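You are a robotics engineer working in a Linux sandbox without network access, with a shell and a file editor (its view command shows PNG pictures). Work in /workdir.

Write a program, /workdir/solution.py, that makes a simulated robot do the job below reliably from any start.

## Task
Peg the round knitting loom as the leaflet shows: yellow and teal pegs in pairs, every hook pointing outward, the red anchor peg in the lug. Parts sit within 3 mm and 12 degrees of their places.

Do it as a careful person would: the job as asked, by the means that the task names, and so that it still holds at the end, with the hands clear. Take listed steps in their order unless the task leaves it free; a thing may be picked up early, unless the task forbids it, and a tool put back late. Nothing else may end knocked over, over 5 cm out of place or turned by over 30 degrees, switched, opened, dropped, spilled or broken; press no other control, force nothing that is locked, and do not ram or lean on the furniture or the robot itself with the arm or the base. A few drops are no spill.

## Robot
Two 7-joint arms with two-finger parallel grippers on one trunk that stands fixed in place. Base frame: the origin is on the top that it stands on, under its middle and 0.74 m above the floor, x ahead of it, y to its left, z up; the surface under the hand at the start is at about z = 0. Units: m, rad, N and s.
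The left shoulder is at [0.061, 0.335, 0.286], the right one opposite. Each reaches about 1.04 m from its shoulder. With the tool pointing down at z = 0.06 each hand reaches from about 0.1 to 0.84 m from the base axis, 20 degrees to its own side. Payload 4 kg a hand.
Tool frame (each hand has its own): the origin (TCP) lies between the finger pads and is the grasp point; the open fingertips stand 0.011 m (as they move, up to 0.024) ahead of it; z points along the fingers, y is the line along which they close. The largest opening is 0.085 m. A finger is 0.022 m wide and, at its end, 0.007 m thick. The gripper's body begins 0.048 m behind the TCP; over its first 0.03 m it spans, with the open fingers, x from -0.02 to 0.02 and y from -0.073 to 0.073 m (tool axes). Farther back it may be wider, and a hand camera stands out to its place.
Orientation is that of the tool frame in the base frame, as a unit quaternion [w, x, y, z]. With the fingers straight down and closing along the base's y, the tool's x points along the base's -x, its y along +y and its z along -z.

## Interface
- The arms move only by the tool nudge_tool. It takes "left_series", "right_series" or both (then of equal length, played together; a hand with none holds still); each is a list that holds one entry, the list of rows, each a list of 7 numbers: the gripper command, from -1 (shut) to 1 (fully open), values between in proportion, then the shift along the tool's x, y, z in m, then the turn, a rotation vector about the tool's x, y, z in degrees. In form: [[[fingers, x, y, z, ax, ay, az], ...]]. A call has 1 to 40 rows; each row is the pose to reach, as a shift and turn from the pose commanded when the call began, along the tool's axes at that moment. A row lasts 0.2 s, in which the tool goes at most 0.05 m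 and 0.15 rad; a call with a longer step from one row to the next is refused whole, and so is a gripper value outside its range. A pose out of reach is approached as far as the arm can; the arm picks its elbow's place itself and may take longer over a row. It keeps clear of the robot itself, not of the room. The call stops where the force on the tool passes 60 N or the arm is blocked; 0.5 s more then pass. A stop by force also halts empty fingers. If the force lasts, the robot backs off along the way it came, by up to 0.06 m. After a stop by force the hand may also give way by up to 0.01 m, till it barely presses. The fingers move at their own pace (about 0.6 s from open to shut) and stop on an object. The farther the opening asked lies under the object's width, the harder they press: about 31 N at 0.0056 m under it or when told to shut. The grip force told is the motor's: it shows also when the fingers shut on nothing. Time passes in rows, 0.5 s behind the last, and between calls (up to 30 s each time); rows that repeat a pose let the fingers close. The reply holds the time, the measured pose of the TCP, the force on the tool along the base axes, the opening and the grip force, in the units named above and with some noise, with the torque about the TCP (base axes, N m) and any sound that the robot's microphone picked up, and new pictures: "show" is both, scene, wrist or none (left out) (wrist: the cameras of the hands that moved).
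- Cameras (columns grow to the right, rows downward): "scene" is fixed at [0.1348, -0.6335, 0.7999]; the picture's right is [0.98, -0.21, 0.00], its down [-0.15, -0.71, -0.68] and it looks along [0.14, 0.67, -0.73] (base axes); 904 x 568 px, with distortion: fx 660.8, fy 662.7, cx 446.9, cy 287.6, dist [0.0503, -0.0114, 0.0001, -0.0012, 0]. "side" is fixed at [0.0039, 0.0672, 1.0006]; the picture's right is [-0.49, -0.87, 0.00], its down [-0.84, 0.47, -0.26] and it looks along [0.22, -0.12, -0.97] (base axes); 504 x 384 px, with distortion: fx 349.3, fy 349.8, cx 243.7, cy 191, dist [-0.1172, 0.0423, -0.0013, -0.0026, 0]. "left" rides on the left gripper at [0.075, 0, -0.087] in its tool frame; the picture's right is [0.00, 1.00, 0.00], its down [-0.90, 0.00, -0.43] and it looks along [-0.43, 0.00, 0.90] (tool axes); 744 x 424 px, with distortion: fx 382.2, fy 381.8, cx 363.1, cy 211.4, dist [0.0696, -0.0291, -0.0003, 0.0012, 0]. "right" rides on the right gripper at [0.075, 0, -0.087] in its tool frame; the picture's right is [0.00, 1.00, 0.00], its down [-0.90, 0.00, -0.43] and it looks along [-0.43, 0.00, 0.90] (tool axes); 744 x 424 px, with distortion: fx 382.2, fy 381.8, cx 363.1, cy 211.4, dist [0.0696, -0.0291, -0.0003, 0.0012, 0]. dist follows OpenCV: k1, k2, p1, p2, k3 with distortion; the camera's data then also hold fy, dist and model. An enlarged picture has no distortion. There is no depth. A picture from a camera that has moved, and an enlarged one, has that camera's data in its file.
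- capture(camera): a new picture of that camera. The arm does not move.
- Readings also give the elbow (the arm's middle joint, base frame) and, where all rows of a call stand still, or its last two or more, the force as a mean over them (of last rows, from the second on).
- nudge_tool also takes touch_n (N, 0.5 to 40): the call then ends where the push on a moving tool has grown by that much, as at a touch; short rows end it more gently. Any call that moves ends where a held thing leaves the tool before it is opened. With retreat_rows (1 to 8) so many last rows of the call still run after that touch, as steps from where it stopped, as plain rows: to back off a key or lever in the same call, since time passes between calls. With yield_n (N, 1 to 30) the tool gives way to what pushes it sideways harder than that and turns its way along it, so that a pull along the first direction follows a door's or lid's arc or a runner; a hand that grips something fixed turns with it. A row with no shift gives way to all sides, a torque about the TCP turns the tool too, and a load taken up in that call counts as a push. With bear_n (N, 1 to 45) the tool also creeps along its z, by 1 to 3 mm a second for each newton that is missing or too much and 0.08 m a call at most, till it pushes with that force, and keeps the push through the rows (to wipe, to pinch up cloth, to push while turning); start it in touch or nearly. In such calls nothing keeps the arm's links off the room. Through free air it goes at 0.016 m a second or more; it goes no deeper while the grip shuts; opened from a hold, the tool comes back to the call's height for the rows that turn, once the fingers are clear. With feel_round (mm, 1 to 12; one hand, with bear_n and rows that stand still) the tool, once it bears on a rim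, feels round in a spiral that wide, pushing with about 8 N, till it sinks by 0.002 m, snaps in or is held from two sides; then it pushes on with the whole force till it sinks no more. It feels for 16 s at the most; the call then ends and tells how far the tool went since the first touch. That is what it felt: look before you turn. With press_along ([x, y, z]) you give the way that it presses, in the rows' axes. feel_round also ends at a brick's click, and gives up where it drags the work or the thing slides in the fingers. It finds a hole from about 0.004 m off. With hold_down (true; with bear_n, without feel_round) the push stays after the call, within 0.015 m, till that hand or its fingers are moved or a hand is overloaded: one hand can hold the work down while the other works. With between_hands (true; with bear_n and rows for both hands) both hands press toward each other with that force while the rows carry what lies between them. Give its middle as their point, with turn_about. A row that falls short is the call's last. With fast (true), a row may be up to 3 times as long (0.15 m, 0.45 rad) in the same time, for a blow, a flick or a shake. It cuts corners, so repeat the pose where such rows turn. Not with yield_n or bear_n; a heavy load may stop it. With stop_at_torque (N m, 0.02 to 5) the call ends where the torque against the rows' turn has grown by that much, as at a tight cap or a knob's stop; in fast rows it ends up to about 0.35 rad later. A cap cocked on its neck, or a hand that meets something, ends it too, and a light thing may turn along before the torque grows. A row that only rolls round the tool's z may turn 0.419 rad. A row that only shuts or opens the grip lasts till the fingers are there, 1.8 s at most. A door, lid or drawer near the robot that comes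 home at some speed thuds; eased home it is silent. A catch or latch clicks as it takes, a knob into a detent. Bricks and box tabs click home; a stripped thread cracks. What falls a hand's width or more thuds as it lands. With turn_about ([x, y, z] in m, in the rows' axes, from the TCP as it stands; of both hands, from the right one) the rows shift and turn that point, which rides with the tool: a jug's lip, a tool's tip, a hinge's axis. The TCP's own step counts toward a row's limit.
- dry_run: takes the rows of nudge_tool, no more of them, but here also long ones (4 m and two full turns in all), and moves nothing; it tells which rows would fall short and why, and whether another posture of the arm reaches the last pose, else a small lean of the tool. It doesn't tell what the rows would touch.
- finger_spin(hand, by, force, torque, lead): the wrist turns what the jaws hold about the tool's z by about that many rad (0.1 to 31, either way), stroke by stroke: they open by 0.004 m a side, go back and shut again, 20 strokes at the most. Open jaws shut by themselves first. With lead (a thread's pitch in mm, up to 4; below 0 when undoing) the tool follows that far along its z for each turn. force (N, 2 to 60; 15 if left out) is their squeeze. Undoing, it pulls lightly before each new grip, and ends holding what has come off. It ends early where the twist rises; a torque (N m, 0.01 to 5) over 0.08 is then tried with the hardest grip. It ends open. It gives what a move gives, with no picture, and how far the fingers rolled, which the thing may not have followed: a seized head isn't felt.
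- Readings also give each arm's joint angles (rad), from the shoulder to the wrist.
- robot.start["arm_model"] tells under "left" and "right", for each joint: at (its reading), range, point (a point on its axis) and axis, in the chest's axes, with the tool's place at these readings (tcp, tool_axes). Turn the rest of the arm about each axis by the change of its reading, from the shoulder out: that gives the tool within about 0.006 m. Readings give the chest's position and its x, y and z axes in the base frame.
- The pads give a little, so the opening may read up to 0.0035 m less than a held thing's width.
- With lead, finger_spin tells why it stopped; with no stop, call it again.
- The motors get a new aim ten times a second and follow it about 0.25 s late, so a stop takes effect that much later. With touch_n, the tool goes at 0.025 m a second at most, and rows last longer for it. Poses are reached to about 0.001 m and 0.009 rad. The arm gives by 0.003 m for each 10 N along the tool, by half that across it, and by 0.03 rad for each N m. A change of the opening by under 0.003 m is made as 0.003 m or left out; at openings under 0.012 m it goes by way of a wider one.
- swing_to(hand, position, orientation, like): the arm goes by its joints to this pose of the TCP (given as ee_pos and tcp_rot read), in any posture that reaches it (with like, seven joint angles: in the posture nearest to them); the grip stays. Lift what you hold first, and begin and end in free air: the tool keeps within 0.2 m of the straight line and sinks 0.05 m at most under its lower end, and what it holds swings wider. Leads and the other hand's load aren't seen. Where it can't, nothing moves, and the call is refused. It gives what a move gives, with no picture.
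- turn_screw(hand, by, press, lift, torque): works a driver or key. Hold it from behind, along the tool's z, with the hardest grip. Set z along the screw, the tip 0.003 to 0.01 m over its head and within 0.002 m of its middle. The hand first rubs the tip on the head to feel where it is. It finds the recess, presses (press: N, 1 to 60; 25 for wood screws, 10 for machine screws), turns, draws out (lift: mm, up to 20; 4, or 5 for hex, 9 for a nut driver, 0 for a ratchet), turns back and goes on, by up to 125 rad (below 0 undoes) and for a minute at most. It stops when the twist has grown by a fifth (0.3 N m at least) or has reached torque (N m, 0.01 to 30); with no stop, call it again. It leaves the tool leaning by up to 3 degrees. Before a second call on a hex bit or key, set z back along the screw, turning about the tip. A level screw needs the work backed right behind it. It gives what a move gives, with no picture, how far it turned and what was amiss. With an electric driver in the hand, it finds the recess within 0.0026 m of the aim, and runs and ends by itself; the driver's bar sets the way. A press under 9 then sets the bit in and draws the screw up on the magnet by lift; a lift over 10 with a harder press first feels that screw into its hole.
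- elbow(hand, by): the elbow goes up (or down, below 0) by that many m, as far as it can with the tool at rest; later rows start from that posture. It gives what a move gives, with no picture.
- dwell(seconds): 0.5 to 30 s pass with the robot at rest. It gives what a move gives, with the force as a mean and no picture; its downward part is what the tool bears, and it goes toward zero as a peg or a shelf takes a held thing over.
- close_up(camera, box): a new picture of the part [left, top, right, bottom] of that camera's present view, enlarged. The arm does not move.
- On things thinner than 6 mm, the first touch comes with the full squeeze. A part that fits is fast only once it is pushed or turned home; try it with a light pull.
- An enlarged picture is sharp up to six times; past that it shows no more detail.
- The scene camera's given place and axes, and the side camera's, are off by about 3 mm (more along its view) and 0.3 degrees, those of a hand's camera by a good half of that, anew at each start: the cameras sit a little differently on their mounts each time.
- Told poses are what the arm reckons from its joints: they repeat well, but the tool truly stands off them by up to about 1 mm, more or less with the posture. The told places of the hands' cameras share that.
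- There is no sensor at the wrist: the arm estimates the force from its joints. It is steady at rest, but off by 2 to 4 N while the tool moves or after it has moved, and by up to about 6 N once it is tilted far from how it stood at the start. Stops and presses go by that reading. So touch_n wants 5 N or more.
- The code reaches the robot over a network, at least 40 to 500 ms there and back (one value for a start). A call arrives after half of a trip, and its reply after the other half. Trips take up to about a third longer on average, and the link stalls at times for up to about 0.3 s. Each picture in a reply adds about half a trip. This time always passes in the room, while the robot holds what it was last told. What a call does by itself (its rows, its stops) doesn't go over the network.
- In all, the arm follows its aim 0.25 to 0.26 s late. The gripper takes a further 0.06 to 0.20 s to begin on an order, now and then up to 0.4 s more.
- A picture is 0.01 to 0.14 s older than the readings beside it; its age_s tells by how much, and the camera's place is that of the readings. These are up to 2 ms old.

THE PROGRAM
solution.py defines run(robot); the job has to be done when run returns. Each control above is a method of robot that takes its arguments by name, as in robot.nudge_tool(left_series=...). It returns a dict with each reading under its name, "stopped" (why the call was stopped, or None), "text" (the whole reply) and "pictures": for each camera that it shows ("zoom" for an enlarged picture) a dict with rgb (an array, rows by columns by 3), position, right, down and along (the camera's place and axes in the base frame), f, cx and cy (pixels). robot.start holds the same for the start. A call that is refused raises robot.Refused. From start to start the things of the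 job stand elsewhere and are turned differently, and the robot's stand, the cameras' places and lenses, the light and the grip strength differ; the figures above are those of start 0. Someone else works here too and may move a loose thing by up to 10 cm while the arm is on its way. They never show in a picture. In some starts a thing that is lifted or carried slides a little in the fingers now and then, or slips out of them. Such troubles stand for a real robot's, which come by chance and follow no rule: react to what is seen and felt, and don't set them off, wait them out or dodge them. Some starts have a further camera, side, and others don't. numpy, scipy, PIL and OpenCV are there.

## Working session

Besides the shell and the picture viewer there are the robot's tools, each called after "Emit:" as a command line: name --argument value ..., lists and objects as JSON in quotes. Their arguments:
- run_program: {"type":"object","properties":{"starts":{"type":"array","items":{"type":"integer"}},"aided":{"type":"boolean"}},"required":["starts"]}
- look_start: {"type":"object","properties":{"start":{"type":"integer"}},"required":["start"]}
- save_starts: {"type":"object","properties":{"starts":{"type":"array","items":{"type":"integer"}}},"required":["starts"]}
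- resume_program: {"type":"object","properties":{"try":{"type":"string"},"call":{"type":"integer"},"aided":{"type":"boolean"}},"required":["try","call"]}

Start 0 reads:
clock: 0.0
left_ee_pos: [0.4472, 0.1061, 0.3127]
left_tcp_rot: [0.0, -0.001, 1.0, 0.001]
left_contact_force: [0.0, 0.0, 0.0]
left_torque: [0.0, 0.0, 0.0]
left_grip_width: 0.0852
left_grasp_force: 0.0
left_joint angles: [0.136, 0.396, -0.581, 1.414, 0.216, 1.396, 2.421]
left_elbow: [0.218, 0.3149, 0.6749]
right_ee_pos: [0.4275, -0.3346, 0.2592]
right_tcp_rot: [-0.001, -0.001, 1.0, 0.001]
right_contact_force: [0.0, 0.0, 0.0]
right_torque: [0.0, 0.0, 0.0]
right_grip_width: 0.0852
right_grasp_force: 0.1
right_joint angles: [1.007, 0.487, 1.491, 1.833, -0.506, 1.304, -2.522]
right_elbow: [0.1779, -0.165, 0.655]
chest position: [-0.0, 0.0002, 0.2859]
chest axes: [[1.0, 0.0004, 0.0], [-0.0004, 1.0, 0.0], [0.0, 0.0, 1.0]]
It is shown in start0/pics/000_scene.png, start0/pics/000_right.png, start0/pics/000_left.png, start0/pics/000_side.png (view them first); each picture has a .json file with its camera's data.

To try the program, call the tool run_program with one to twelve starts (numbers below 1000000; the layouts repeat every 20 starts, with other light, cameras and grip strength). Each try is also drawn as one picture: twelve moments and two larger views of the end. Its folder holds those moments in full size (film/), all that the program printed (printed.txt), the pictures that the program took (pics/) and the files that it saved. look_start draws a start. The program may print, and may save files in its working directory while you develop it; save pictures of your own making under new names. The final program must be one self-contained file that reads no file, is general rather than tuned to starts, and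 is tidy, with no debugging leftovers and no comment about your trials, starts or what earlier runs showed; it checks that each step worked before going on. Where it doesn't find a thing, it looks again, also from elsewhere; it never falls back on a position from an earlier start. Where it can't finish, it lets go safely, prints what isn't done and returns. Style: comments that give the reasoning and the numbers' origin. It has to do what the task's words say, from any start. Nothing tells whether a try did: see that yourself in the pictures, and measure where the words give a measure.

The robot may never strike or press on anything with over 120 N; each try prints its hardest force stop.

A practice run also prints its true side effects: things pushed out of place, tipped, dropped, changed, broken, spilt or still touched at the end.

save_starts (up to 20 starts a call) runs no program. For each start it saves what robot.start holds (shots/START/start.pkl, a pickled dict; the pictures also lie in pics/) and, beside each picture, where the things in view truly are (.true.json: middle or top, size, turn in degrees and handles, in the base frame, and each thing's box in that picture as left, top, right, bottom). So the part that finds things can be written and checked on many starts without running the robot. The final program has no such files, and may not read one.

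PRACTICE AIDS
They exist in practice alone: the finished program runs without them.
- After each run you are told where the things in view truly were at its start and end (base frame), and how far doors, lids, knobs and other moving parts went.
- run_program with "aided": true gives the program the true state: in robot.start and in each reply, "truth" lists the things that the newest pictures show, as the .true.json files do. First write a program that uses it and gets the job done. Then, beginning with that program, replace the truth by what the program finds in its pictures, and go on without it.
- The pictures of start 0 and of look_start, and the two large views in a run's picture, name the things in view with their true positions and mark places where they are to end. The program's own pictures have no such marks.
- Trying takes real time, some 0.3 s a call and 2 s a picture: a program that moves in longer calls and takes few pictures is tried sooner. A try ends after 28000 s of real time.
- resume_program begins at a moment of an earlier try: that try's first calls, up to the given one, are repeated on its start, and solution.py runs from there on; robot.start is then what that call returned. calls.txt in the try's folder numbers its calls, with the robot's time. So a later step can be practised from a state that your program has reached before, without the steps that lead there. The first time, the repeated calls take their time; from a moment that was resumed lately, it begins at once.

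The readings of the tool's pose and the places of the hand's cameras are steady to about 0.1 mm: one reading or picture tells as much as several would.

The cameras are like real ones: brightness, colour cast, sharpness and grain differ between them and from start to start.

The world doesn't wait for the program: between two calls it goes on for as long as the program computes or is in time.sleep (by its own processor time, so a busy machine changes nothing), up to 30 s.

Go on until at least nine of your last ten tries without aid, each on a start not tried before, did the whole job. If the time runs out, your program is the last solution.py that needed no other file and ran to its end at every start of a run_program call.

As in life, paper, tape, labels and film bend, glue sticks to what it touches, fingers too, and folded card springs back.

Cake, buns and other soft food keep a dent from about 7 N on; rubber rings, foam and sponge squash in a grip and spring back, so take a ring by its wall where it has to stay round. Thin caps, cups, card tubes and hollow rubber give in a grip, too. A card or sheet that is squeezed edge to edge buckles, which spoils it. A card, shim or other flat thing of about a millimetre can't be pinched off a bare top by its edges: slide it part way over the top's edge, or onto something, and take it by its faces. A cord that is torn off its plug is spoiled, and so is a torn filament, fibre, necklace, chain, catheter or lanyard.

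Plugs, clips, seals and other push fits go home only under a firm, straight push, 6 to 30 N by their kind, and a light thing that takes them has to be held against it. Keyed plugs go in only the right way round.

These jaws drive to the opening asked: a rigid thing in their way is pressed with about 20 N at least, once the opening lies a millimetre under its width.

```bash
cd /workdir; ls -laR . | head -50; cat start0/pics/*.json; nproc; free -g; python3 -V
```

```text
.:
total 16
drwxr-xr-x  4 agent agent 4096 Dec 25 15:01 .
drwxr-xr-x 22 root  root  4096 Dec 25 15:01 ..
drwxr-xr-x  2 agent agent 4096 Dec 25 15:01 pics
drwxr-xr-x  3 agent agent 4096 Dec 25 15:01 start0

./pics:
total 8
drwxr-xr-x 2 agent agent 4096 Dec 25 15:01 .
drwxr-xr-x 4 agent agent 4096 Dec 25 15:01 ..

./start0:
total 12
drwxr-xr-x 3 agent agent 4096 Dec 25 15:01 .
drwxr-xr-x 4 agent agent 4096 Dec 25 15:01 ..
drwxr-xr-x 2 agent agent 4096 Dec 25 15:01 pics

./start0/pics:
total 1672
drwxr-xr-x 2 agent agent   4096 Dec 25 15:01 .
drwxr-xr-x 3 agent agent   4096 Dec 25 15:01 ..
-rw-r--r-- 1 agent agent    272 Jan  1  1970 000_left.json
-rw-r--r-- 1 agent agent 344876 Jan  1  1970 000_left.png
-rw-r--r-- 1 agent agent    273 Jan  1  1970 000_right.json
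-rw-r--r-- 1 agent agent 333253 Jan  1  1970 000_right.png
-rw-r--r-- 1 agent agent    277 Jan  1  1970 000_scene.json
-rw-r--r-- 1 agent agent 703212 Jan  1  1970 000_scene.png
-rw-r--r-- 1 agent agent    278 Jan  1  1970 000_side.json
-rw-r--r-- 1 agent agent 296570 Jan  1  1970 000_side.png
{"position": [0.372, 0.1063, 0.4001], "right": [-0.003, 1.0, 0.0007], "down": [0.9026, 0.0025, 0.4305], "along": [0.4305, 0.0019, -0.9026], "f": 382.2, "cx": 363.1, "cy": 211.4, "fy": 381.8, "dist": [0.0696, -0.0291, -0.0003, 0.0012, 0], "model": "radial", "age_s": 0.089}{"position": [0.3529, -0.334, 0.3463], "right": [-0.0034, 1.0, 0.001], "down": [0.9032, 0.0026, 0.4293], "along": [0.4293, 0.0023, -0.9032], "f": 382.2, "cx": 363.1, "cy": 211.4, "fy": 381.8, "dist": [0.0696, -0.0291, -0.0003, 0.0012, 0], "model": "radial", "age_s": 0.097}{"position": [0.1348, -0.6335, 0.7999], "right": [0.9786, -0.2059, 0.0], "down": [-0.1502, -0.7135, -0.6843], "along": [0.1409, 0.6697, -0.7292], "f": 660.8, "cx": 446.9, "cy": 287.6, "fy": 662.7, "dist": [0.0503, -0.0114, 0.0001, -0.0012, 0], "model": "radial", "age_s": 0.09}{"position": [0.0039, 0.0672, 1.0006], "right": [-0.4872, -0.8733, 0.0], "down": [-0.8443, 0.471, -0.2556], "along": [0.2232, -0.1245, -0.9668], "f": 349.3, "cx": 243.7, "cy": 191.0, "fy": 349.8, "dist": [-0.1172, 0.0423, -0.0013, -0.0026, 0], "model": "radial", "age_s": 0.091}2
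               total        used        free      shared  buff/cache   available
Mem:               3           0           3           0           0           3
Swap:              0           0           0
Python 3.13.15
```

View /workdir/start0/pics/000_scene.png

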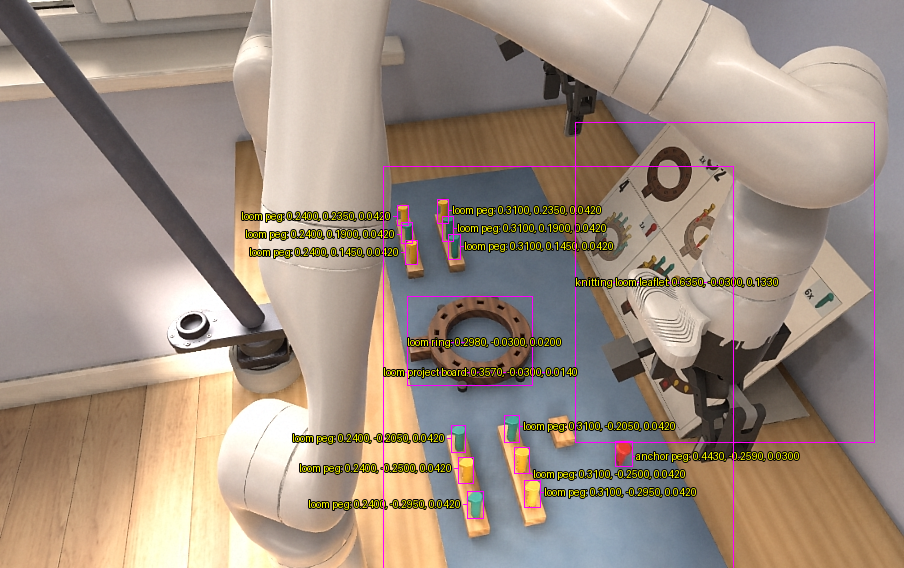

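View /workdir/start0/pics/000_right.png

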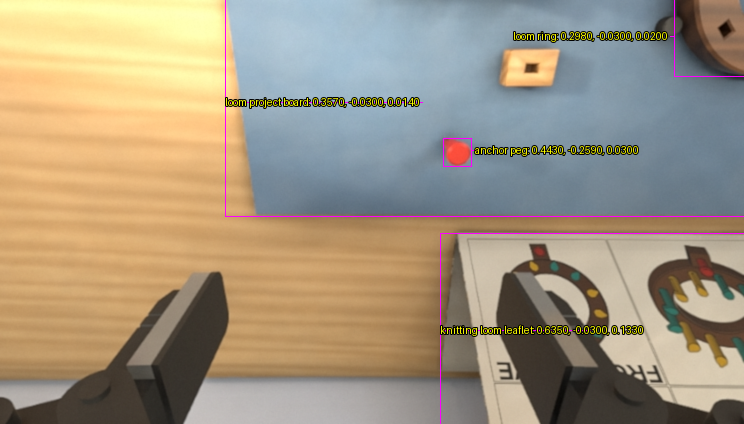

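View /workdir/start0/pics/000_left.png

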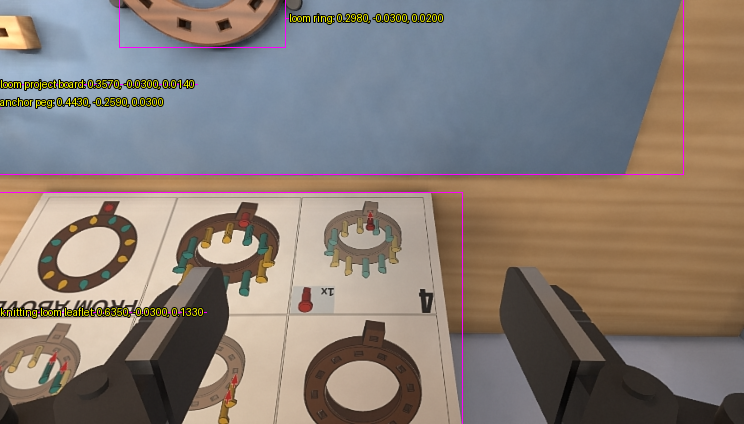

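View /workdir/start0/pics/000_side.png

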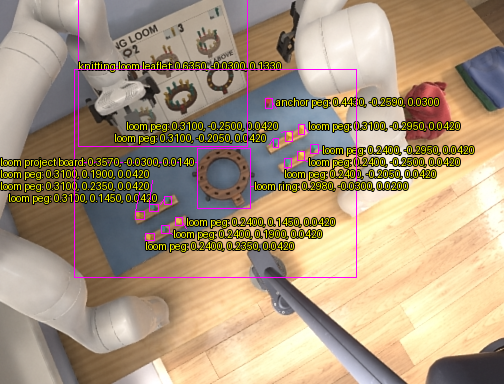

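Emit:
save_starts --starts '[0,1,2,3,4,5,6,7,8,9,10,11,12,13,14,15,16,17,18,19]'

```text
shots/0: start.pkl, pics/000_scene.true.json, pics/000_right.true.json, pics/000_left.true.json, pics/000_side.true.json
shots/1: start.pkl, pics/000_scene.true.json, pics/000_right.true.json, pics/000_left.true.json, pics/000_side.true.json
shots/2: start.pkl, pics/000_scene.true.json, pics/000_right.true.json, pics/000_left.true.json, pics/000_side.true.json
shots/3: start.pkl, pics/000_scene.true.json, pics/000_right.true.json, pics/000_left.true.json, pics/000_side.true.json
shots/4: start.pkl, pics/000_scene.true.json, pics/000_right.true.json, pics/000_left.true.json, pics/000_side.true.json
shots/5: start.pkl, pics/000_scene.true.json, pics/000_right.true.json, pics/000_left.true.json, pics/000_side.true.json
shots/6: start.pkl, pics/000_scene.true.json, pics/000_right.true.json, pics/000_left.true.json, pics/000_side.true.json
shots/7: start.pkl, pics/000_scene.true.json, pics/000_right.true.json, pics/000_left.true.json, pics/000_side.true.json
shots/8: start.pkl, pics/000_scene.true.json, pics/000_right.true.json, pics/000_left.true.json, pics/000_side.true.json
shots/9: start.pkl, pics/000_scene.true.json, pics/000_right.true.json, pics/000_left.true.json, pics/000_side.true.json
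shots/10: start.pkl, pics/000_scene.true.json, pics/000_right.true.json, pics/000_left.true.json, pics/000_side.true.json
shots/11: start.pkl, pics/000_scene.true.json, pics/000_right.true.json, pics/000_left.true.json, pics/000_side.true.json
shots/12: start.pkl, pics/000_scene.true.json, pics/000_right.true.json, pics/000_left.true.json, pics/000_side.true.json
shots/13: start.pkl, pics/000_scene.true.json, pics/000_right.true.json, pics/000_left.true.json, pics/000_side.true.json
shots/14: start.pkl, pics/000_scene.true.json, pics/000_right.true.json, pics/000_left.true.json, pics/000_side.true.json
shots/15: start.pkl, pics/000_scene.true.json, pics/000_right.true.json, pics/000_left.true.json, pics/000_side.true.json
shots/16: start.pkl, pics/000_scene.true.json, pics/000_right.true.json, pics/000_left.true.json, pics/000_side.true.json
shots/17: start.pkl, pics/000_scene.true.json, pics/000_right.true.json, pics/000_left.true.json, pics/000_side.true.json
shots/18: start.pkl, pics/000_scene.true.json, pics/000_right.true.json, pics/000_left.true.json, pics/000_side.true.json
shots/19: start.pkl, pics/000_scene.true.json, pics/000_right.true.json, pics/000_left.true.json, pics/000_side.true.json
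```

```bash
cd /workdir; ls shots/0 shots/0/pics; cat shots/0/pics/000_scene.true.json; echo; python3 -c "
import pickle
s=pickle.load(open('shots/0/start.pkl','rb'))
for k,v in s.items():
    if k=='pictures':
        for c,p in v.items(): print(c,{a:(b if a!='rgb' else b.shape) for a,b in p.items()})
    else: print(k,repr(v))
"; pip list 2>/dev/null
```

```text
shots/0:
pics
start.pkl

shots/0/pics:
000_left.json
000_left.png
000_left.true.json
000_right.json
000_right.png
000_right.true.json
000_scene.json
000_scene.png
000_scene.true.json
000_side.json
000_side.png
000_side.true.json
{"time_s": 0.0, "things": [{"name": "loom peg", "centre": [0.24, -0.25, 0.042], "size": [0.013, 0.019, 0.058], "yaw": -90.0, "tilt": 0, "foot_top_z": [0.013, 0.071], "box": [458, 457, 473, 483]}, {"name": "loom peg", "centre": [0.24, 0.145, 0.042], "size": [0.013, 0.019, 0.058], "yaw": -90.0, "tilt": 0, "foot_top_z": [0.013, 0.071], "box": [405, 240, 417, 264]}, {"name": "loom peg", "centre": [0.31, 0.145, 0.042], "size": [0.013, 0.019, 0.058], "yaw": -90.0, "tilt": 0, "foot_top_z": [0.013, 0.071], "box": [448, 234, 460, 259]}, {"name": "loom peg", "centre": [0.31, -0.205, 0.042], "size": [0.013, 0.019, 0.058], "yaw": -90.0, "tilt": 0, "foot_top_z": [0.013, 0.071], "box": [504, 415, 519, 442]}, {"name": "loom peg", "centre": [0.31, 0.235, 0.042], "size": [0.013, 0.019, 0.058], "yaw": -90.0, "tilt": 0, "foot_top_z": [0.013, 0.071], "box": [437, 199, 448, 223]}, {"name": "loom peg", "centre": [0.31, -0.25, 0.042], "size": [0.013, 0.019, 0.058], "yaw": -90.0, "tilt": 0, "foot_top_z": [0.013, 0.071], "box": [514, 447, 529, 473]}, {"name": "loom peg", "centre": [0.24, 0.19, 0.042], "size": [0.013, 0.019, 0.058], "yaw": -90.0, "tilt": 0, "foot_top_z": [0.013, 0.071], "box": [401, 222, 412,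 243]}, {"name": "loom peg", "centre": [0.24, -0.205, 0.042], "size": [0.013, 0.019, 0.058], "yaw": -90.0, "tilt": 0, "foot_top_z": [0.013, 0.071], "box": [451, 425, 465, 452]}, {"name": "loom peg", "centre": [0.31, -0.295, 0.042], "size": [0.013, 0.019, 0.058], "yaw": -90.0, "tilt": 0, "foot_top_z": [0.013, 0.071], "box": [524, 480, 540, 507]}, {"name": "loom peg", "centre": [0.24, 0.235, 0.042], "size": [0.013, 0.019, 0.058], "yaw": -90.0, "tilt": 0, "foot_top_z": [0.013, 0.071], "box": [397, 205, 408, 225]}, {"name": "loom peg", "centre": [0.24, -0.295, 0.042], "size": [0.013, 0.019, 0.058], "yaw": -90.0, "tilt": 0, "foot_top_z": [0.013, 0.071], "box": [467, 491, 483, 518]}, {"name": "loom peg", "centre": [0.31, 0.19, 0.042], "size": [0.013, 0.019, 0.058], "yaw": -90.0, "tilt": 0, "foot_top_z": [0.013, 0.071], "box": [442, 216, 453, 241]}, {"name": "anchor peg", "centre": [0.443, -0.259, 0.03], "size": [0.019, 0.019, 0.042], "yaw": 86.0, "tilt": 0, "foot_top_z": [0.009, 0.051], "box": [615, 441, 632, 466]}, {"name": "knitting loom leaflet", "centre": [0.635, -0.03, 0.133], "size": [0.42, 0.193, 0.265], "yaw": -90.0, "tilt": 0, "foot_top_z": [0.0, 0.265], "box": [575, 122, 874, 442]}, {"name": "loom project board", "centre": [0.357, -0.03, 0.014], "size": [0.82, 0.32, 0.027], "yaw": -90.0, "tilt": 0, "foot_top_z": [0.0, 0.027], "box": [383, 166, 733, 579]}, {"name": "loom ring", "centre": [0.298, -0.03, 0.02], "size": [0.159, 0.187, 0.022], "yaw": -90.0, "tilt": 0, "foot_top_z": [0.009, 0.031], "box": [407, 296, 532, 385]}]}
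stopped None
text 'clock: 0.0\nleft_ee_pos: [0.4472, 0.1061, 0.3127]\nleft_tcp_rot: [0.0, -0.001, 1.0, 0.001]\nleft_contact_force: [0.0, 0.0, 0.0]\nleft_torque: [0.0, 0.0, 0.0]\nleft_grip_width: 0.0852\nleft_grasp_force: 0.0\nleft_joint angles: [0.136, 0.396, -0.581, 1.414, 0.216, 1.396, 2.421]\nleft_elbow: [0.218, 0.3149, 0.6749]\nright_ee_pos: [0.4275, -0.3346, 0.2592]\nright_tcp_rot: [-0.001, -0.001, 1.0, 0.001]\nright_contact_force: [0.0, 0.0, 0.0]\nright_torque: [0.0, 0.0, 0.0]\nright_grip_width: 0.0852\nright_grasp_force: 0.1\nright_joint angles: [1.007, 0.487, 1.491, 1.833, -0.506, 1.304, -2.522]\nright_elbow: [0.1779, -0.165, 0.655]\nchest position: [-0.0, 0.0002, 0.2859]\nchest axes: [[1.0, 0.0004, 0.0], [-0.0004, 1.0, 0.0], [0.0, 0.0, 1.0]]'
clock 0.0
left_ee_pos [0.4472, 0.1061, 0.3127]
left_tcp_rot [0.0, -0.001, 1.0, 0.001]
left_contact_force [0.0, 0.0, 0.0]
left_torque [0.0, 0.0, 0.0]
left_grip_width 0.0852
left_grasp_force 0.0
left_joint angles [0.136, 0.396, -0.581, 1.414, 0.216, 1.396, 2.421]
left_elbow [0.218, 0.3149, 0.6749]
right_ee_pos [0.4275, -0.3346, 0.2592]
right_tcp_rot [-0.001, -0.001, 1.0, 0.001]
right_contact_force [0.0, 0.0, 0.0]
right_torque [0.0, 0.0, 0.0]
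right_grip_width 0.0852
right_grasp_force 0.1
right_joint angles [1.007, 0.487, 1.491, 1.833, -0.506, 1.304, -2.522]
right_elbow [0.1779, -0.165, 0.655]
chest position [-0.0, 0.0002, 0.2859]
chest axes [[1.0, 0.0004, 0.0], [-0.0004, 1.0, 0.0], [0.0, 0.0, 1.0]]
scene {'position': array([ 0.1348, -0.6335,  0.7999]), 'right': array([ 0.9786, -0.2059,  0.    ]), 'down': array([-0.1502, -0.7135, -0.6843]), 'along': array([ 0.1409,  0.6697, -0.7292]), 'f': 660.8, 'cx': 446.9, 'cy': 287.6, 'fy': 662.7, 'dist': array([ 0.0503, -0.0114,  0.0001, -0.0012,  0.    ]), 'model': 'radial', 'age_s': 0.09, 'rgb': (568, 904, 3)}
right {'position': array([ 0.3529, -0.334 ,  0.3463]), 'right': array([-0.0034,  1.    ,  0.001 ]), 'down': array([0.9032, 0.0026, 0.4293]), 'along': array([ 0.4293,  0.0023, -0.9032]), 'f': 382.2, 'cx': 363.1, 'cy': 211.4, 'fy': 381.8, 'dist': array([ 0.0696, -0.0291, -0.0003,  0.0012,  0.    ]), 'model': 'radial', 'age_s': 0.097, 'rgb': (424, 744, 3)}
left {'position': array([0.372 , 0.1063, 0.4001]), 'right': array([-3.e-03,  1.e+00,  7.e-04]), 'down': array([0.9026, 0.0025, 0.4305]), 'along': array([ 0.4305,  0.0019, -0.9026]), 'f': 382.2, 'cx': 363.1, 'cy': 211.4, 'fy': 381.8, 'dist': array([ 0.0696, -0.0291, -0.0003,  0.0012,  0.    ]), 'model': 'radial', 'age_s': 0.089, 'rgb': (424, 744, 3)}
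side {'position': array([0.0039, 0.0672, 1.0006]), 'right': array([-0.4872, -0.8733,  0.    ]), 'down': array([-0.8443,  0.471 , -0.2556]), 'along': array([ 0.2232, -0.1245, -0.9668]), 'f': 349.3, 'cx': 243.7, 'cy': 191.0, 'fy': 349.8, 'dist': array([-0.1172,  0.0423, -0.0013, -0.0026,  0.    ]), 'model': 'radial', 'age_s': 0.091, 'rgb': (384, 504, 3)}
arm_model {'left': {'at': [0.13648, 0.39567, -0.58032, 1.41389, 0.21712, 1.39609, 2.42147], 'range': [[-3.05433, 3.05433], [-2.19911, 2.19911], [-3.05433, 3.05433], [0.03491, 2.53073], [-3.05433, 3.05433], [-2.04204, 2.04204], [-3.05433, 3.05433]], 'point': [[0.06, 0.33, -0.1283], [0.0607, 0.3353, 0.0], [0.1419, 0.3306, 0.1942], [0.2184, 0.3147, 0.3896], [0.3689, 0.1748, 0.3547], [0.4473, 0.1059, 0.3362], [0.4472, 0.106, 0.1687]], 'axis': [[0.0, 0.0, -1.0], [0.136, 0.9907, 0.0], [0.3819, -0.0524, 0.9227], [0.615, 0.7597, -0.2114], [0.7411, -0.6484, -0.1743], [0.6586, 0.7525, 0.0008], [0.0003, 0.0009, -1.0]], 'slides': [False, False, False, False, False, False, False], 'tcp': [0.4472, 0.1061, 0.0267], 'tool_axes': [[-1.0, -0.0012, -0.0003], [-0.0012, 1.0, 0.0009], [0.0003, 0.0009, -1.0]]}, 'right': {'at': [1.0074, 0.48747, 1.49034, 1.8319, -0.5058, 1.30446, -2.52252], 'range': [[-3.05433, 3.05433], [-2.19911, 2.19911], [-3.05433, 3.05433], [0.03491, 2.53073], [-3.05433, 3.05433], [-2.04204, 2.04204], [-3.05433, 3.05433]], 'point': [[0.06, -0.33, -0.1283], [0.0645, -0.3329, 0.0], [0.1226, -0.253, 0.1859], [0.1777, -0.1646, 0.3688], [0.3442, -0.276, 0.3107], [0.4276, -0.335, 0.2827], [0.4275, -0.3347, 0.1152]], 'axis': [[0.0, 0.0, 1.0], [-0.8455, 0.534, 0.0], [-0.2501, -0.396, -0.8835], [0.4022, 0.7875, -0.4669], [-0.7863, 0.5584, 0.2645], [0.5791, 0.8153, 0.0004], [0.0009, -0.0011, 1.0]], 'slides': [False, False, False, False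, False, False, False], 'tcp': [0.4274, -0.3345, -0.0268], 'tool_axes': [[-1.0, -0.0015, 0.0009], [-0.0015, 1.0, 0.0011], [-0.0009, 0.0011, -1.0]]}}
```

```bash
cd /workdir; python3 -c "
import pickle,cv2,numpy as np
for part in range(2):
    ims=[]
    for i in range(part*10,part*10+10):
        s=pickle.load(open(f'shots/{i}/start.pkl','rb'))
        im=s['pictures']['scene']['rgb'][:,:,::-1].copy()
        im=cv2.resize(im,(660,415),interpolation=cv2.INTER_AREA)
        cv2.putText(im,str(i),(5,25),0,0.9,(0,0,255),2)
        ims.append(im)
    ims+= [np.zeros_like(ims[0])]*2
    cv2.imwrite(f'pics/m{part}.jpg',np.vstack([np.hstack(ims[r*3:r*3+3]) for r in range(4)]))
"
```

```text
(no output)
```

View /workdir/pics/m0.jpg

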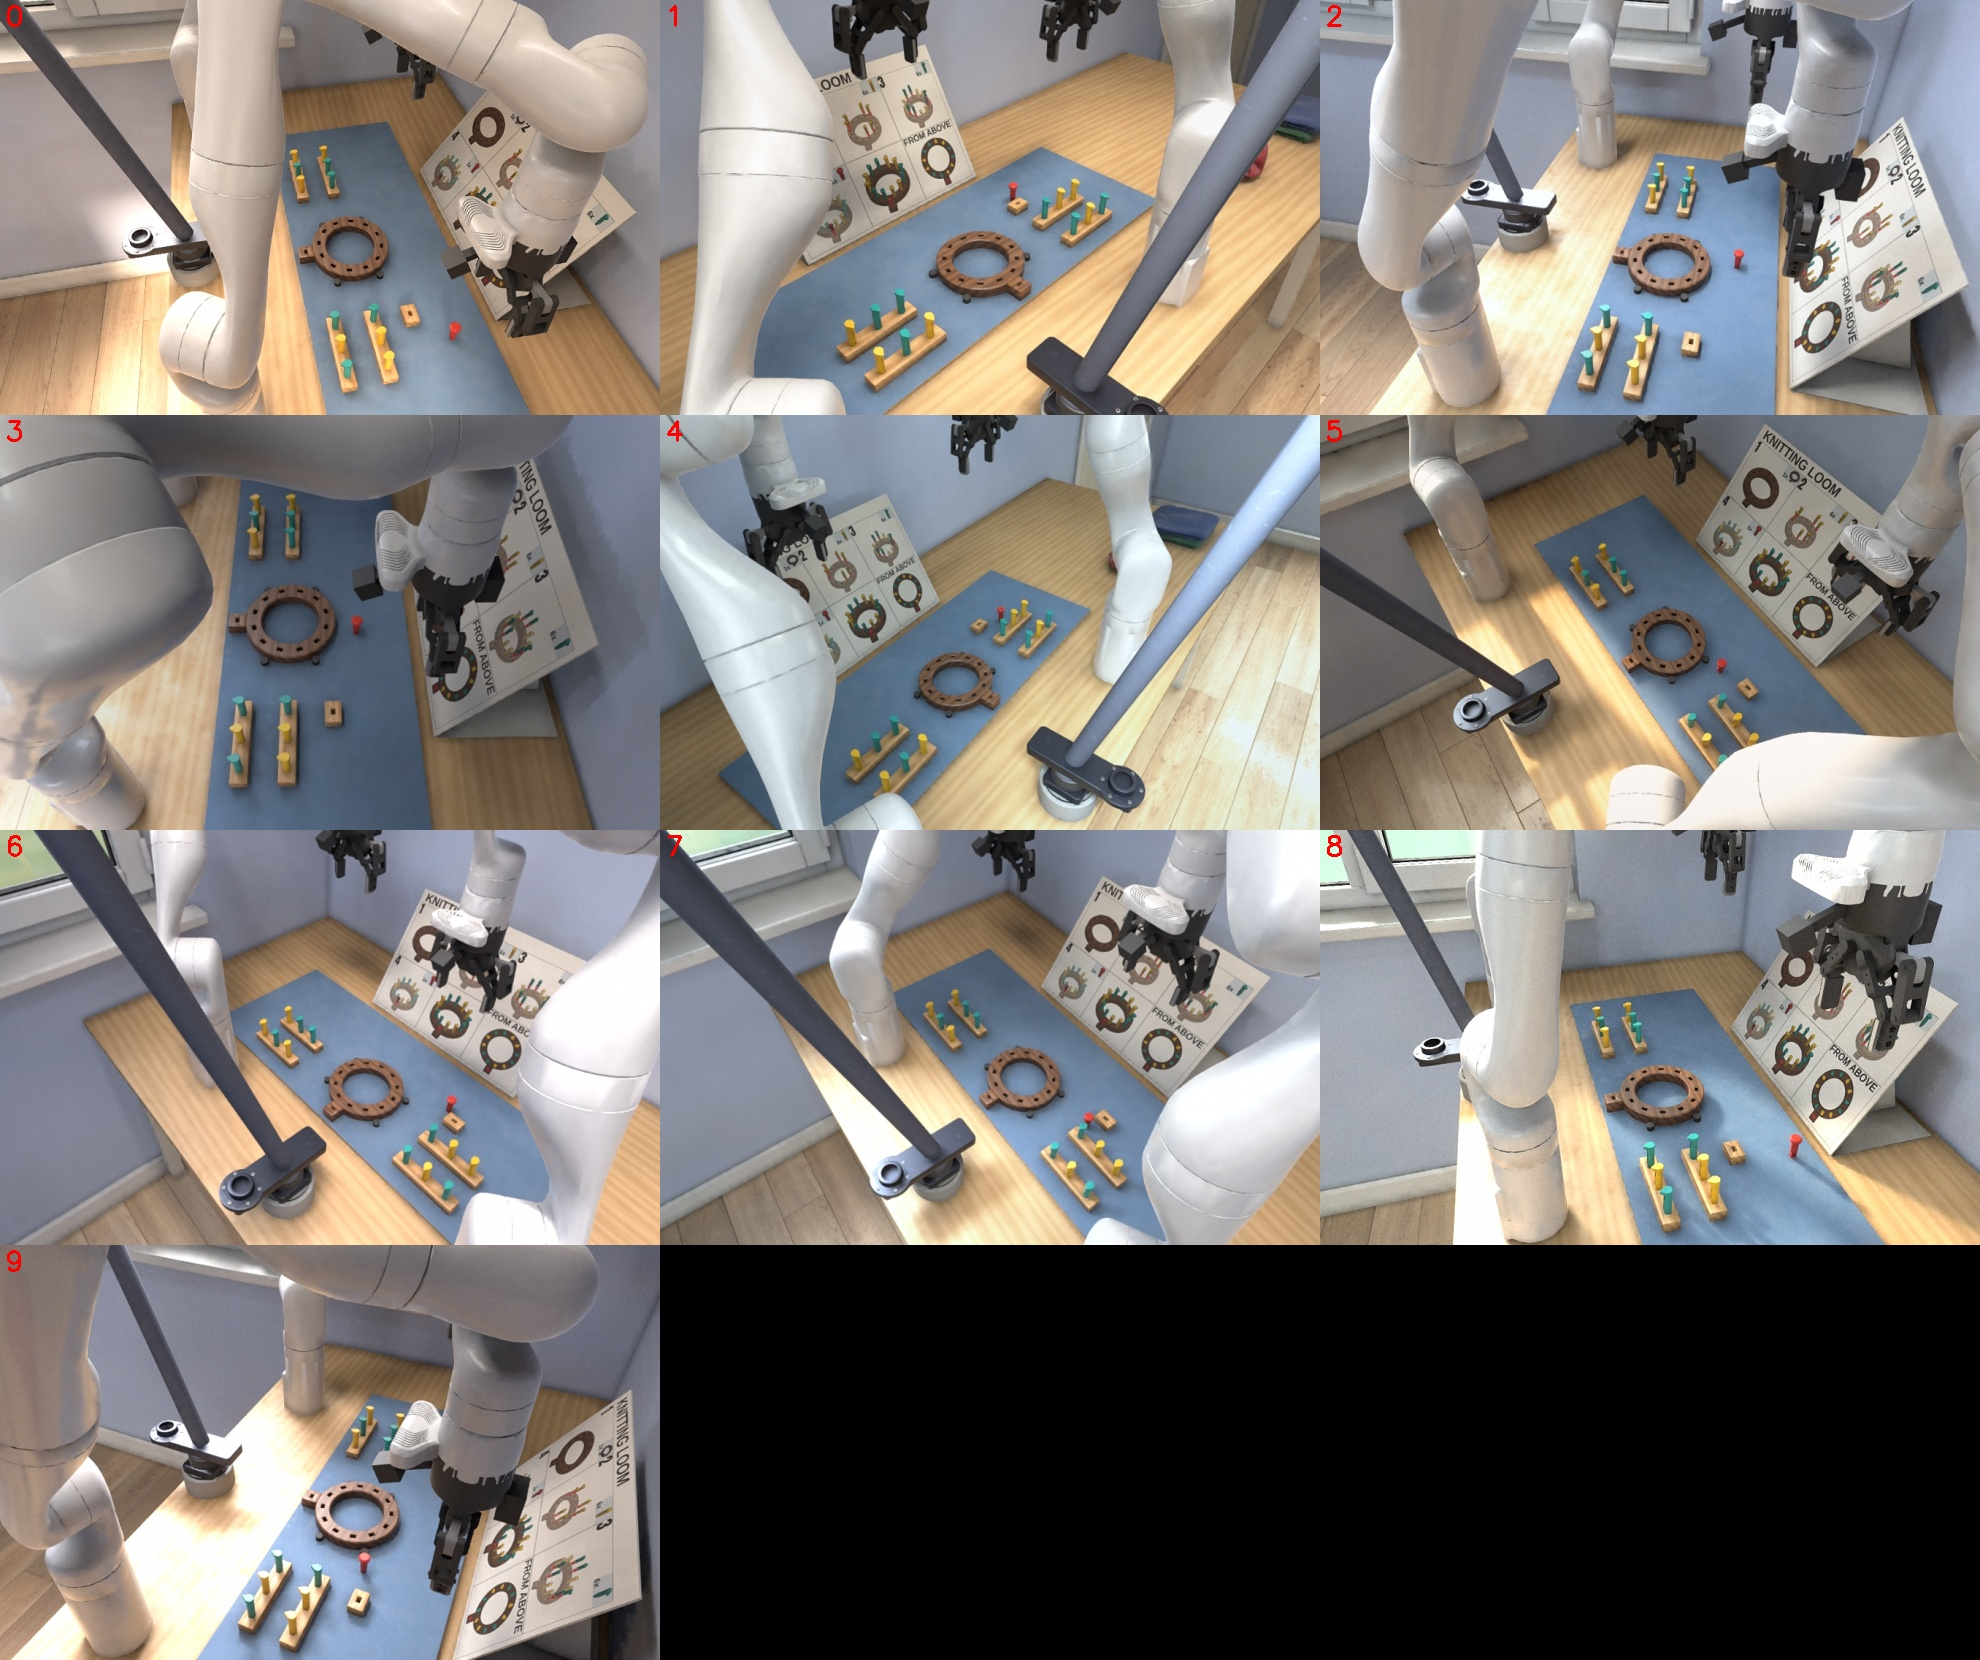

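View /workdir/pics/m1.jpg

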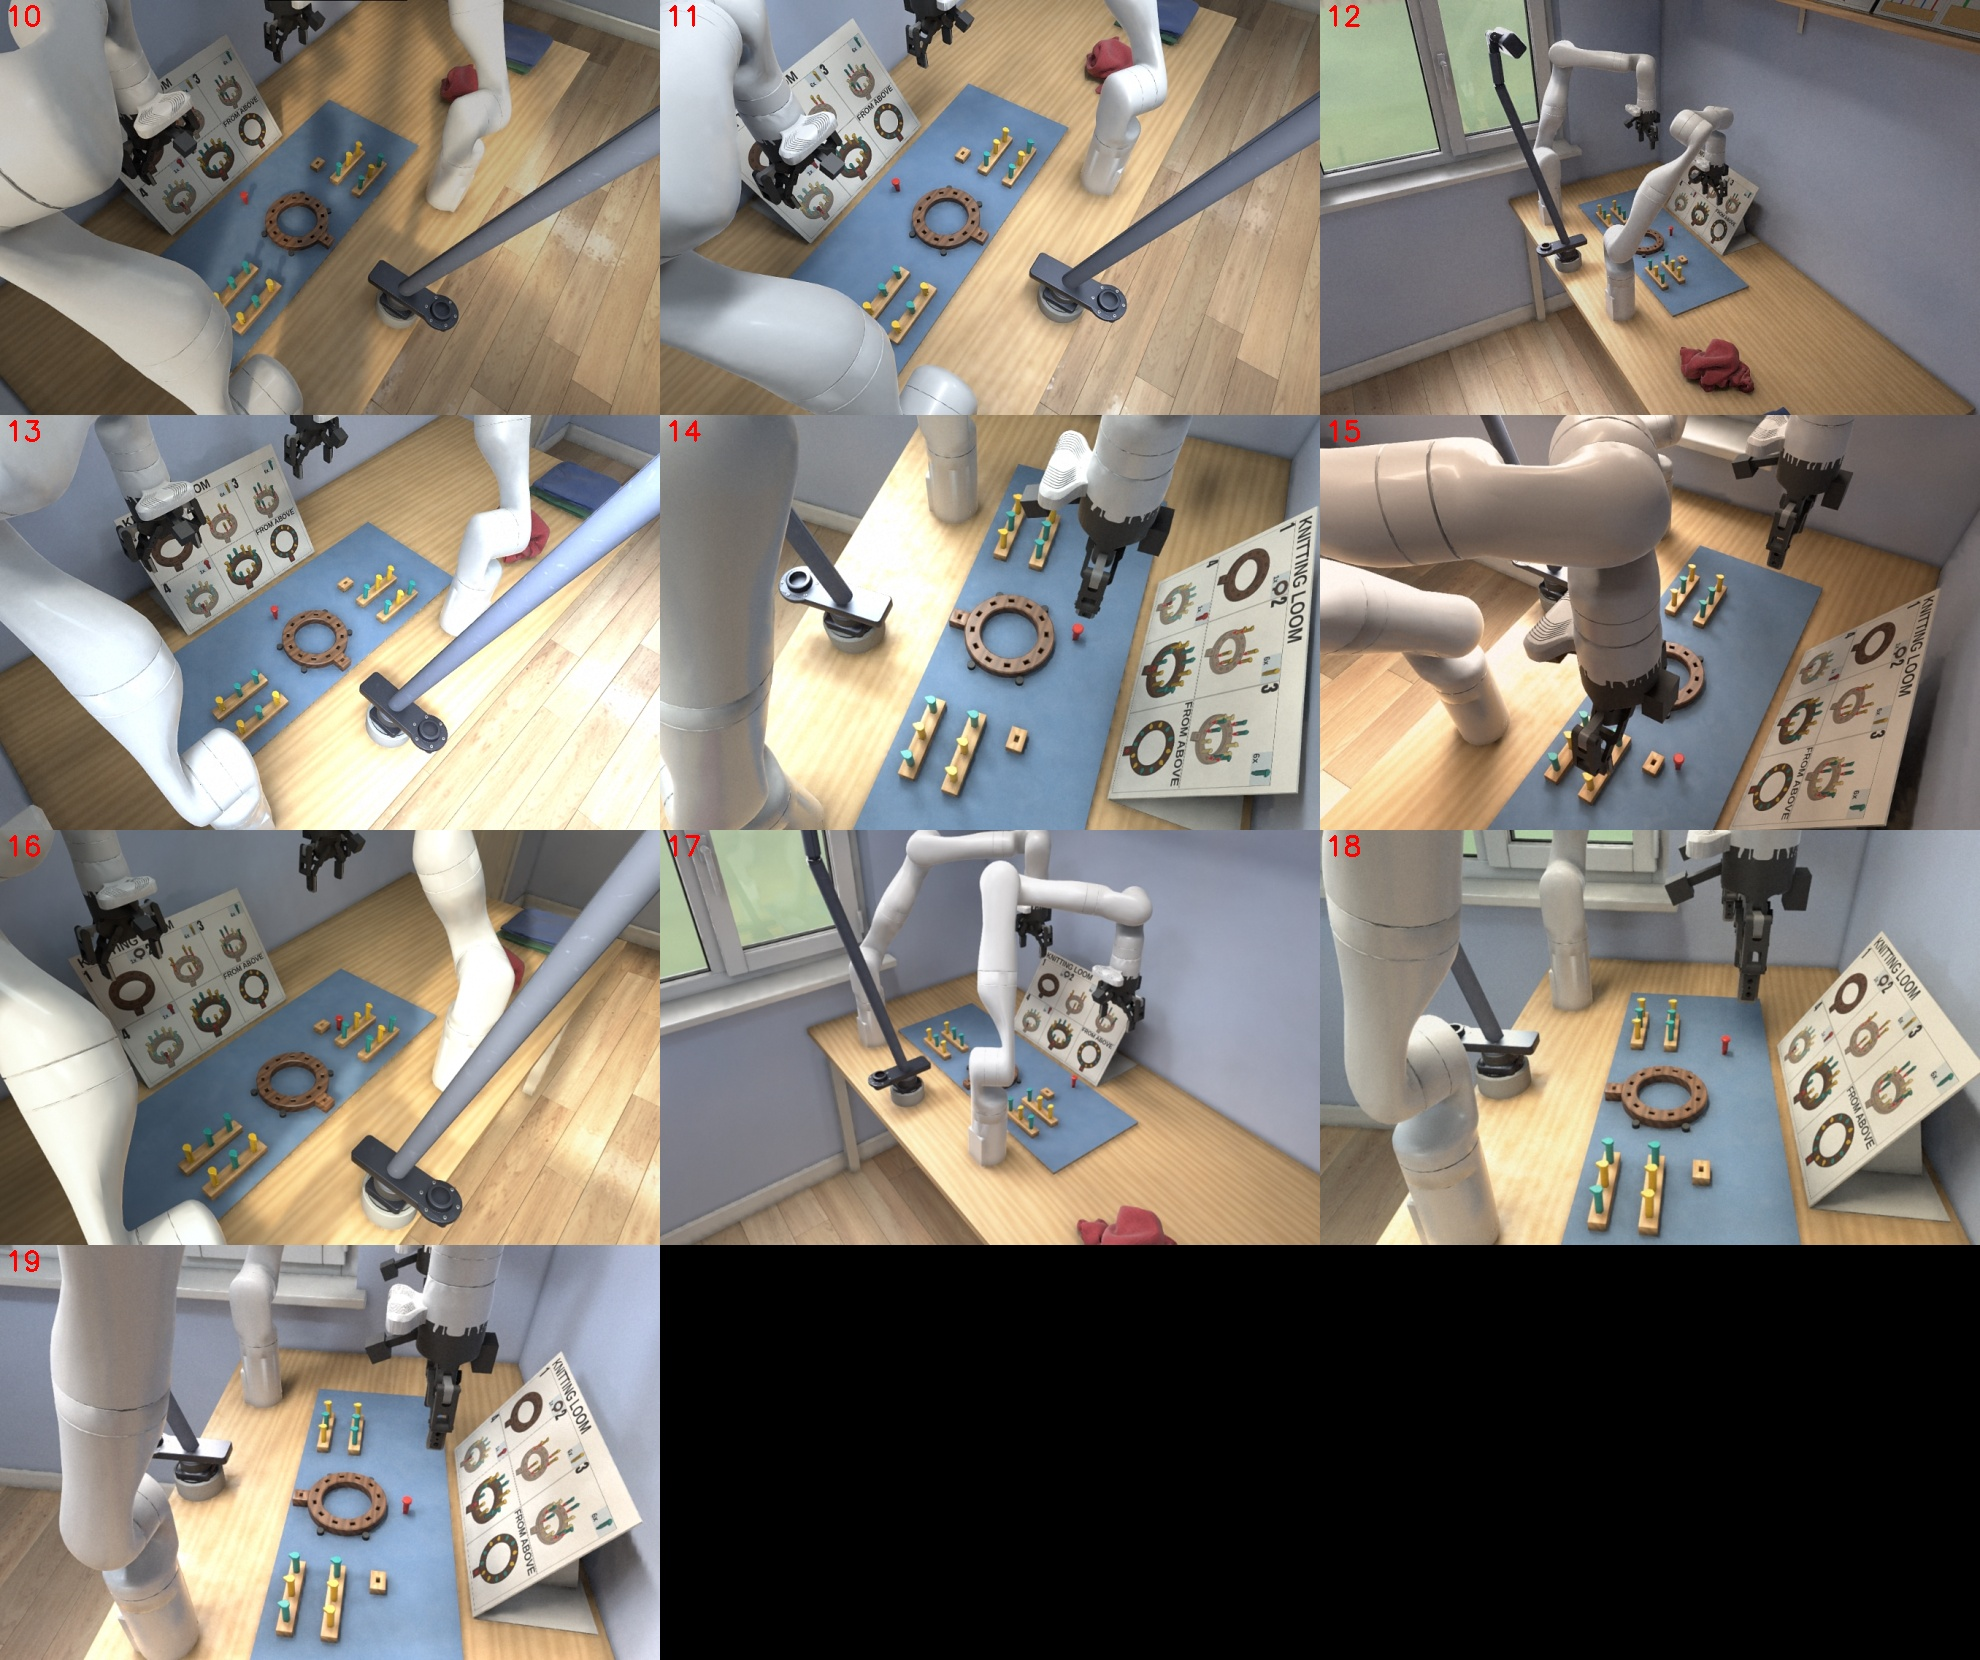

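```bash
cd /workdir; mkdir -p dev; cat > dev/base.py <<'EOF'
import numpy as np, cv2, pickle, time
from scipy.spatial.transform import Rotation as Rot

def quat_R(q):
    return Rot.from_quat([q[1],q[2],q[3],q[0]]).as_matrix()
def R_quat(R):
    x,y,z,w=Rot.from_matrix(R).as_quat(); return [float(w),float(x),float(y),float(z)]
DOWN=np.diag([-1.,1.,-1.])
def Rz(a): return Rot.from_euler('z',a,degrees=True).as_matrix()
def Ry(a): return Rot.from_euler('y',a,degrees=True).as_matrix()
def Rx(a): return Rot.from_euler('x',a,degrees=True).as_matrix()

class Arm:
    def __init__(s,robot,name):
        s.r=robot; s.n=name; s.last=robot.start
        s.p=np.array(robot.start[name+'_ee_pos']); s.R=quat_R(robot.start[name+'_tcp_rot']); s.g=1.0
    def meas(s):
        return np.array(s.last[s.n+'_ee_pos']), quat_R(s.last[s.n+'_tcp_rot'])
    def rows(s,p,R,g,step=0.04,rstep=0.13):
        d=s.R.T@(np.array(p)-s.p); rv=Rot.from_matrix(s.R.T@R).as_rotvec()
        n=int(max(1,np.ceil(np.linalg.norm(d)/step),np.ceil(np.linalg.norm(rv)/rstep)))
        return [[g,*(d*k/n).tolist(),*np.degrees(rv*k/n).tolist()] for k in range(1,n+1)]
    def go(s,p,R=None,g=None,step=0.04,hold=0,**kw):
        R=s.R if R is None else R; g=s.g if g is None else g
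        rows=s.rows(p,R,g,step); rows+= [rows[-1]]*hold
        s.last=s.r.nudge_tool(**{s.n+'_series':[rows]},**kw)
        s.g=g
        if s.last['stopped']:
            s.p,s.R=s.meas()
        else: s.p,s.R=np.array(p,float),R
        mp,mR=s.meas()
        print(s.n,'go',np.round(p,4),'err mm',np.round((mp-p)*1e3,1),'deg',np.round(np.degrees(Rot.from_matrix(mR@R.T).as_rotvec()),2),'F',s.last[s.n+'_contact_force'],'w',s.last[s.n+'_grip_width'],s.last[s.n+'_grasp_force'],'q',s.last[s.n+'_joint angles'],'stop',s.last['stopped'],'t',s.last['clock'])
        return s.last
LOG={}
def keep(name,rep):
    LOG[name]=rep
    pickle.dump(LOG,open('log.pkl','wb'))
EOF
cat dev/base.py > solution.py; cat >> solution.py <<'EOF'
def run(robot):
    L=Arm(robot,'left'); R=Arm(robot,'right')
    L.go([0.40,0.30,0.31],DOWN)
    # leaflet
    r=R.go([0.36,-0.03,0.26],Ry(-25)@DOWN,show='wrist'); keep('leaf',r); print(r['text'])
    for i,b in enumerate([[150,100,380,260],[350,100,580,260],[150,0,380,160],[350,0,580,160]]):
        keep('leafz%d'%i,robot.close_up(camera='right',box=b))
    r=R.go([0.31,-0.03,0.15],DOWN,show='wrist'); keep('ring',r)
    z=robot.close_up(camera='right',box=[200,0,530,250]); keep('ringz',z); print(z['text']); print({k:(v if k!='rgb' else v.shape) for k,v in z['pictures']['zoom'].items()})
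    r=R.go([0.29,-0.25,0.15],DOWN,show='wrist'); keep('pegs',r)
    keep('pegsz',robot.close_up(camera='right',box=[200,0,530,250]))
    r=R.go([0.44,-0.259,0.10],DOWN,show='wrist'); keep('anch',r)
    keep('anchz',robot.close_up(camera='right',box=[300,100,430,250]))
    r=R.go([0.42,-0.259,0.10],Ry(-30)@DOWN,show='wrist'); keep('anch2',r)
    keep('anchz2',robot.close_up(camera='right',box=[280,0,450,150]))
EOF
```

```text
(no output)
```

Emit:
run_program --starts '[0]' --aided true

```text
start 0: the program ran to its end; ended at 16 s after 14 calls; force stops 0; side effects: none; picture: runs/002_start0/film.png
truly, at the start (base frame, m): loom peg middle [0.24, -0.25, 0.042], turned -90.0 degrees; loom peg middle [0.24, 0.145, 0.042], turned -90.0 degrees; loom peg middle [0.31, 0.145, 0.042], turned -90.0 degrees; loom peg middle [0.31, -0.205, 0.042], turned -90.0 degrees; loom peg middle [0.31, 0.235, 0.042], turned -90.0 degrees; loom peg middle [0.31, -0.25, 0.042], turned -90.0 degrees; loom peg middle [0.24, 0.19, 0.042], turned -90.0 degrees; loom peg middle [0.24, -0.205, 0.042], turned -90.0 degrees; loom peg middle [0.31, -0.295, 0.042], turned -90.0 degrees; loom peg middle [0.24, 0.235, 0.042], turned -90.0 degrees; loom peg middle [0.24, -0.295, 0.042], turned -90.0 degrees; loom peg middle [0.31, 0.19, 0.042], turned -90.0 degrees; anchor peg middle [0.443, -0.259, 0.03], turned 86.0 degrees; knitting loom leaflet middle [0.635, -0.03, 0.133], turned -90.0 degrees; loom project board middle [0.357, -0.03, 0.014], turned -90.0 degrees; loom ring middle [0.298, -0.03, 0.02], turned -90.0 degrees
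truly, at the end (base frame, m): loom peg middle [0.24, -0.25, 0.042], turned -90.0 degrees; loom peg middle [0.24, 0.145, 0.042], turned -90.0 degrees; loom peg middle [0.31, 0.145, 0.042], turned -90.0 degrees; loom peg middle [0.31, -0.205, 0.042], turned -90.0 degrees; loom peg middle [0.31, 0.235, 0.042], turned -90.0 degrees; loom peg middle [0.31, -0.25, 0.042], turned -90.0 degrees; loom peg middle [0.24, 0.19, 0.042], turned -90.0 degrees; loom peg middle [0.24, -0.205, 0.042], turned -90.0 degrees; loom peg middle [0.31, -0.295, 0.042], turned -90.0 degrees; loom peg middle [0.24, 0.235, 0.042], turned -90.0 degrees; loom peg middle [0.24, -0.295, 0.042], turned -90.0 degrees; loom peg middle [0.31, 0.19, 0.042], turned -90.0 degrees; anchor peg middle [0.443, -0.259, 0.03], turned 86.0 degrees; loom project board middle [0.357, -0.03, 0.014], turned -90.0 degrees; loom ring middle [0.298, -0.03, 0.02], turned -90.0 degrees; knitting loom leaflet middle [0.635, -0.03, 0.133], turned -90.0 degrees
left go [0.4  0.3  0.31] err mm [ 0.8 -0.8 -0.2] deg [0.   0.   0.11] F [-0.8, -0.5, -0.3] w 0.0852 0.1 q [-0.354, 0.12, -0.496, 1.738, 0.061, 1.297, 2.985] stop None t 2.4
right go [ 0.36 -0.03  0.26] err mm [-0.4  0.4 -0.6] deg [ 0.02  0.18 -0.11] F [0.3, -0.1, -0.7] w 0.0852 0.1 q [1.714, 1.433, 2.436, 1.948, -1.223, 1.888, -2.744] stop None t 6.3
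clock: 6.3
left_ee_pos: [0.4007, 0.2995, 0.3098]
left_tcp_rot: [0.0, -0.001, 1.0, 0.0]
left_contact_force: [-0.9, -0.5, -0.3]
left_torque: [0.07, -0.2, -0.02]
left_grip_width: 0.0852
left_grasp_force: 0.1
left_joint angles: [-0.354, 0.12, -0.496, 1.738, 0.061, 1.297, 2.986]
left_elbow: [0.102, 0.3518, 0.704]
right_ee_pos: [0.3596, -0.0296, 0.2594]
right_tcp_rot: [0.215, 0.001, 0.977, 0.0]
right_contact_force: [0.3, -0.1, -0.7]
right_torque: [0.0, 0.07, -0.04]
right_grip_width: 0.0852
right_grasp_force: 0.1
right_joint angles: [1.714, 1.433, 2.436, 1.948, -1.223, 1.888, -2.744]
right_elbow: [0.017, 0.085, 0.34]
right joints allow a turn about the tool's z of: [0.349, -0.175]
chest position: [-0.0, 0.0002, 0.2859]
chest axes: [[1.0, 0.0, 0.0], [0.0, 1.0, 0.0], [0.0, 0.0, 1.0]]
right go [ 0.31 -0.03  0.15] err mm [-0.1 -0.3 -0.8] deg [-0.23  0.11  0.  ] F [1.3, 1.4, 0.1] w 0.0852 0.1 q [1.707, 1.279, 1.929, 1.958, -1.155, 1.777, -2.793] stop None t 9.2
1.72 times; it has an f, cx and cy of its own
{'position': array([ 0.2351, -0.0291,  0.2375]), 'right': array([-0.0015,  1.    , -0.0028]), 'down': array([0.9033, 0.0026, 0.4288]), 'along': array([ 0.4288, -0.0019, -0.9033]), 'f': 656.6, 'cx': 369.2, 'cy': 356.8, 'age_s': 0.11, 'rgb': (423, 744, 3)}
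right go [ 0.29 -0.25  0.15] err mm [-0.8 -0.3 -0.8] deg [0.34 0.   0.  ] F [0.4, 0.6, -0.8] w 0.0852 0.2 q [1.386, 1.016, 2.03, 2.386, -0.878, 1.45, -2.054] stop None t 11.6
right go [ 0.44  -0.259  0.1  ] err mm [ 0.3 -0.5 -0.8] deg [-0.11  0.23  0.  ] F [1.2, -0.2, 0.7] w 0.0852 0.0 q [1.044, 1.171, 1.669, 2.032, -1.166, 1.478, -2.154] stop None t 13.7
right go [ 0.42  -0.259  0.1  ] err mm [ 2.3  0.  -0.1] deg [-0.25  3.76  0.05] F [0.8, 0.1, -0.4] w 0.0852 0.1 q [1.25, 1.168, 1.805, 2.527, -1.611, 1.264, -1.738] stop None t 15.8
```

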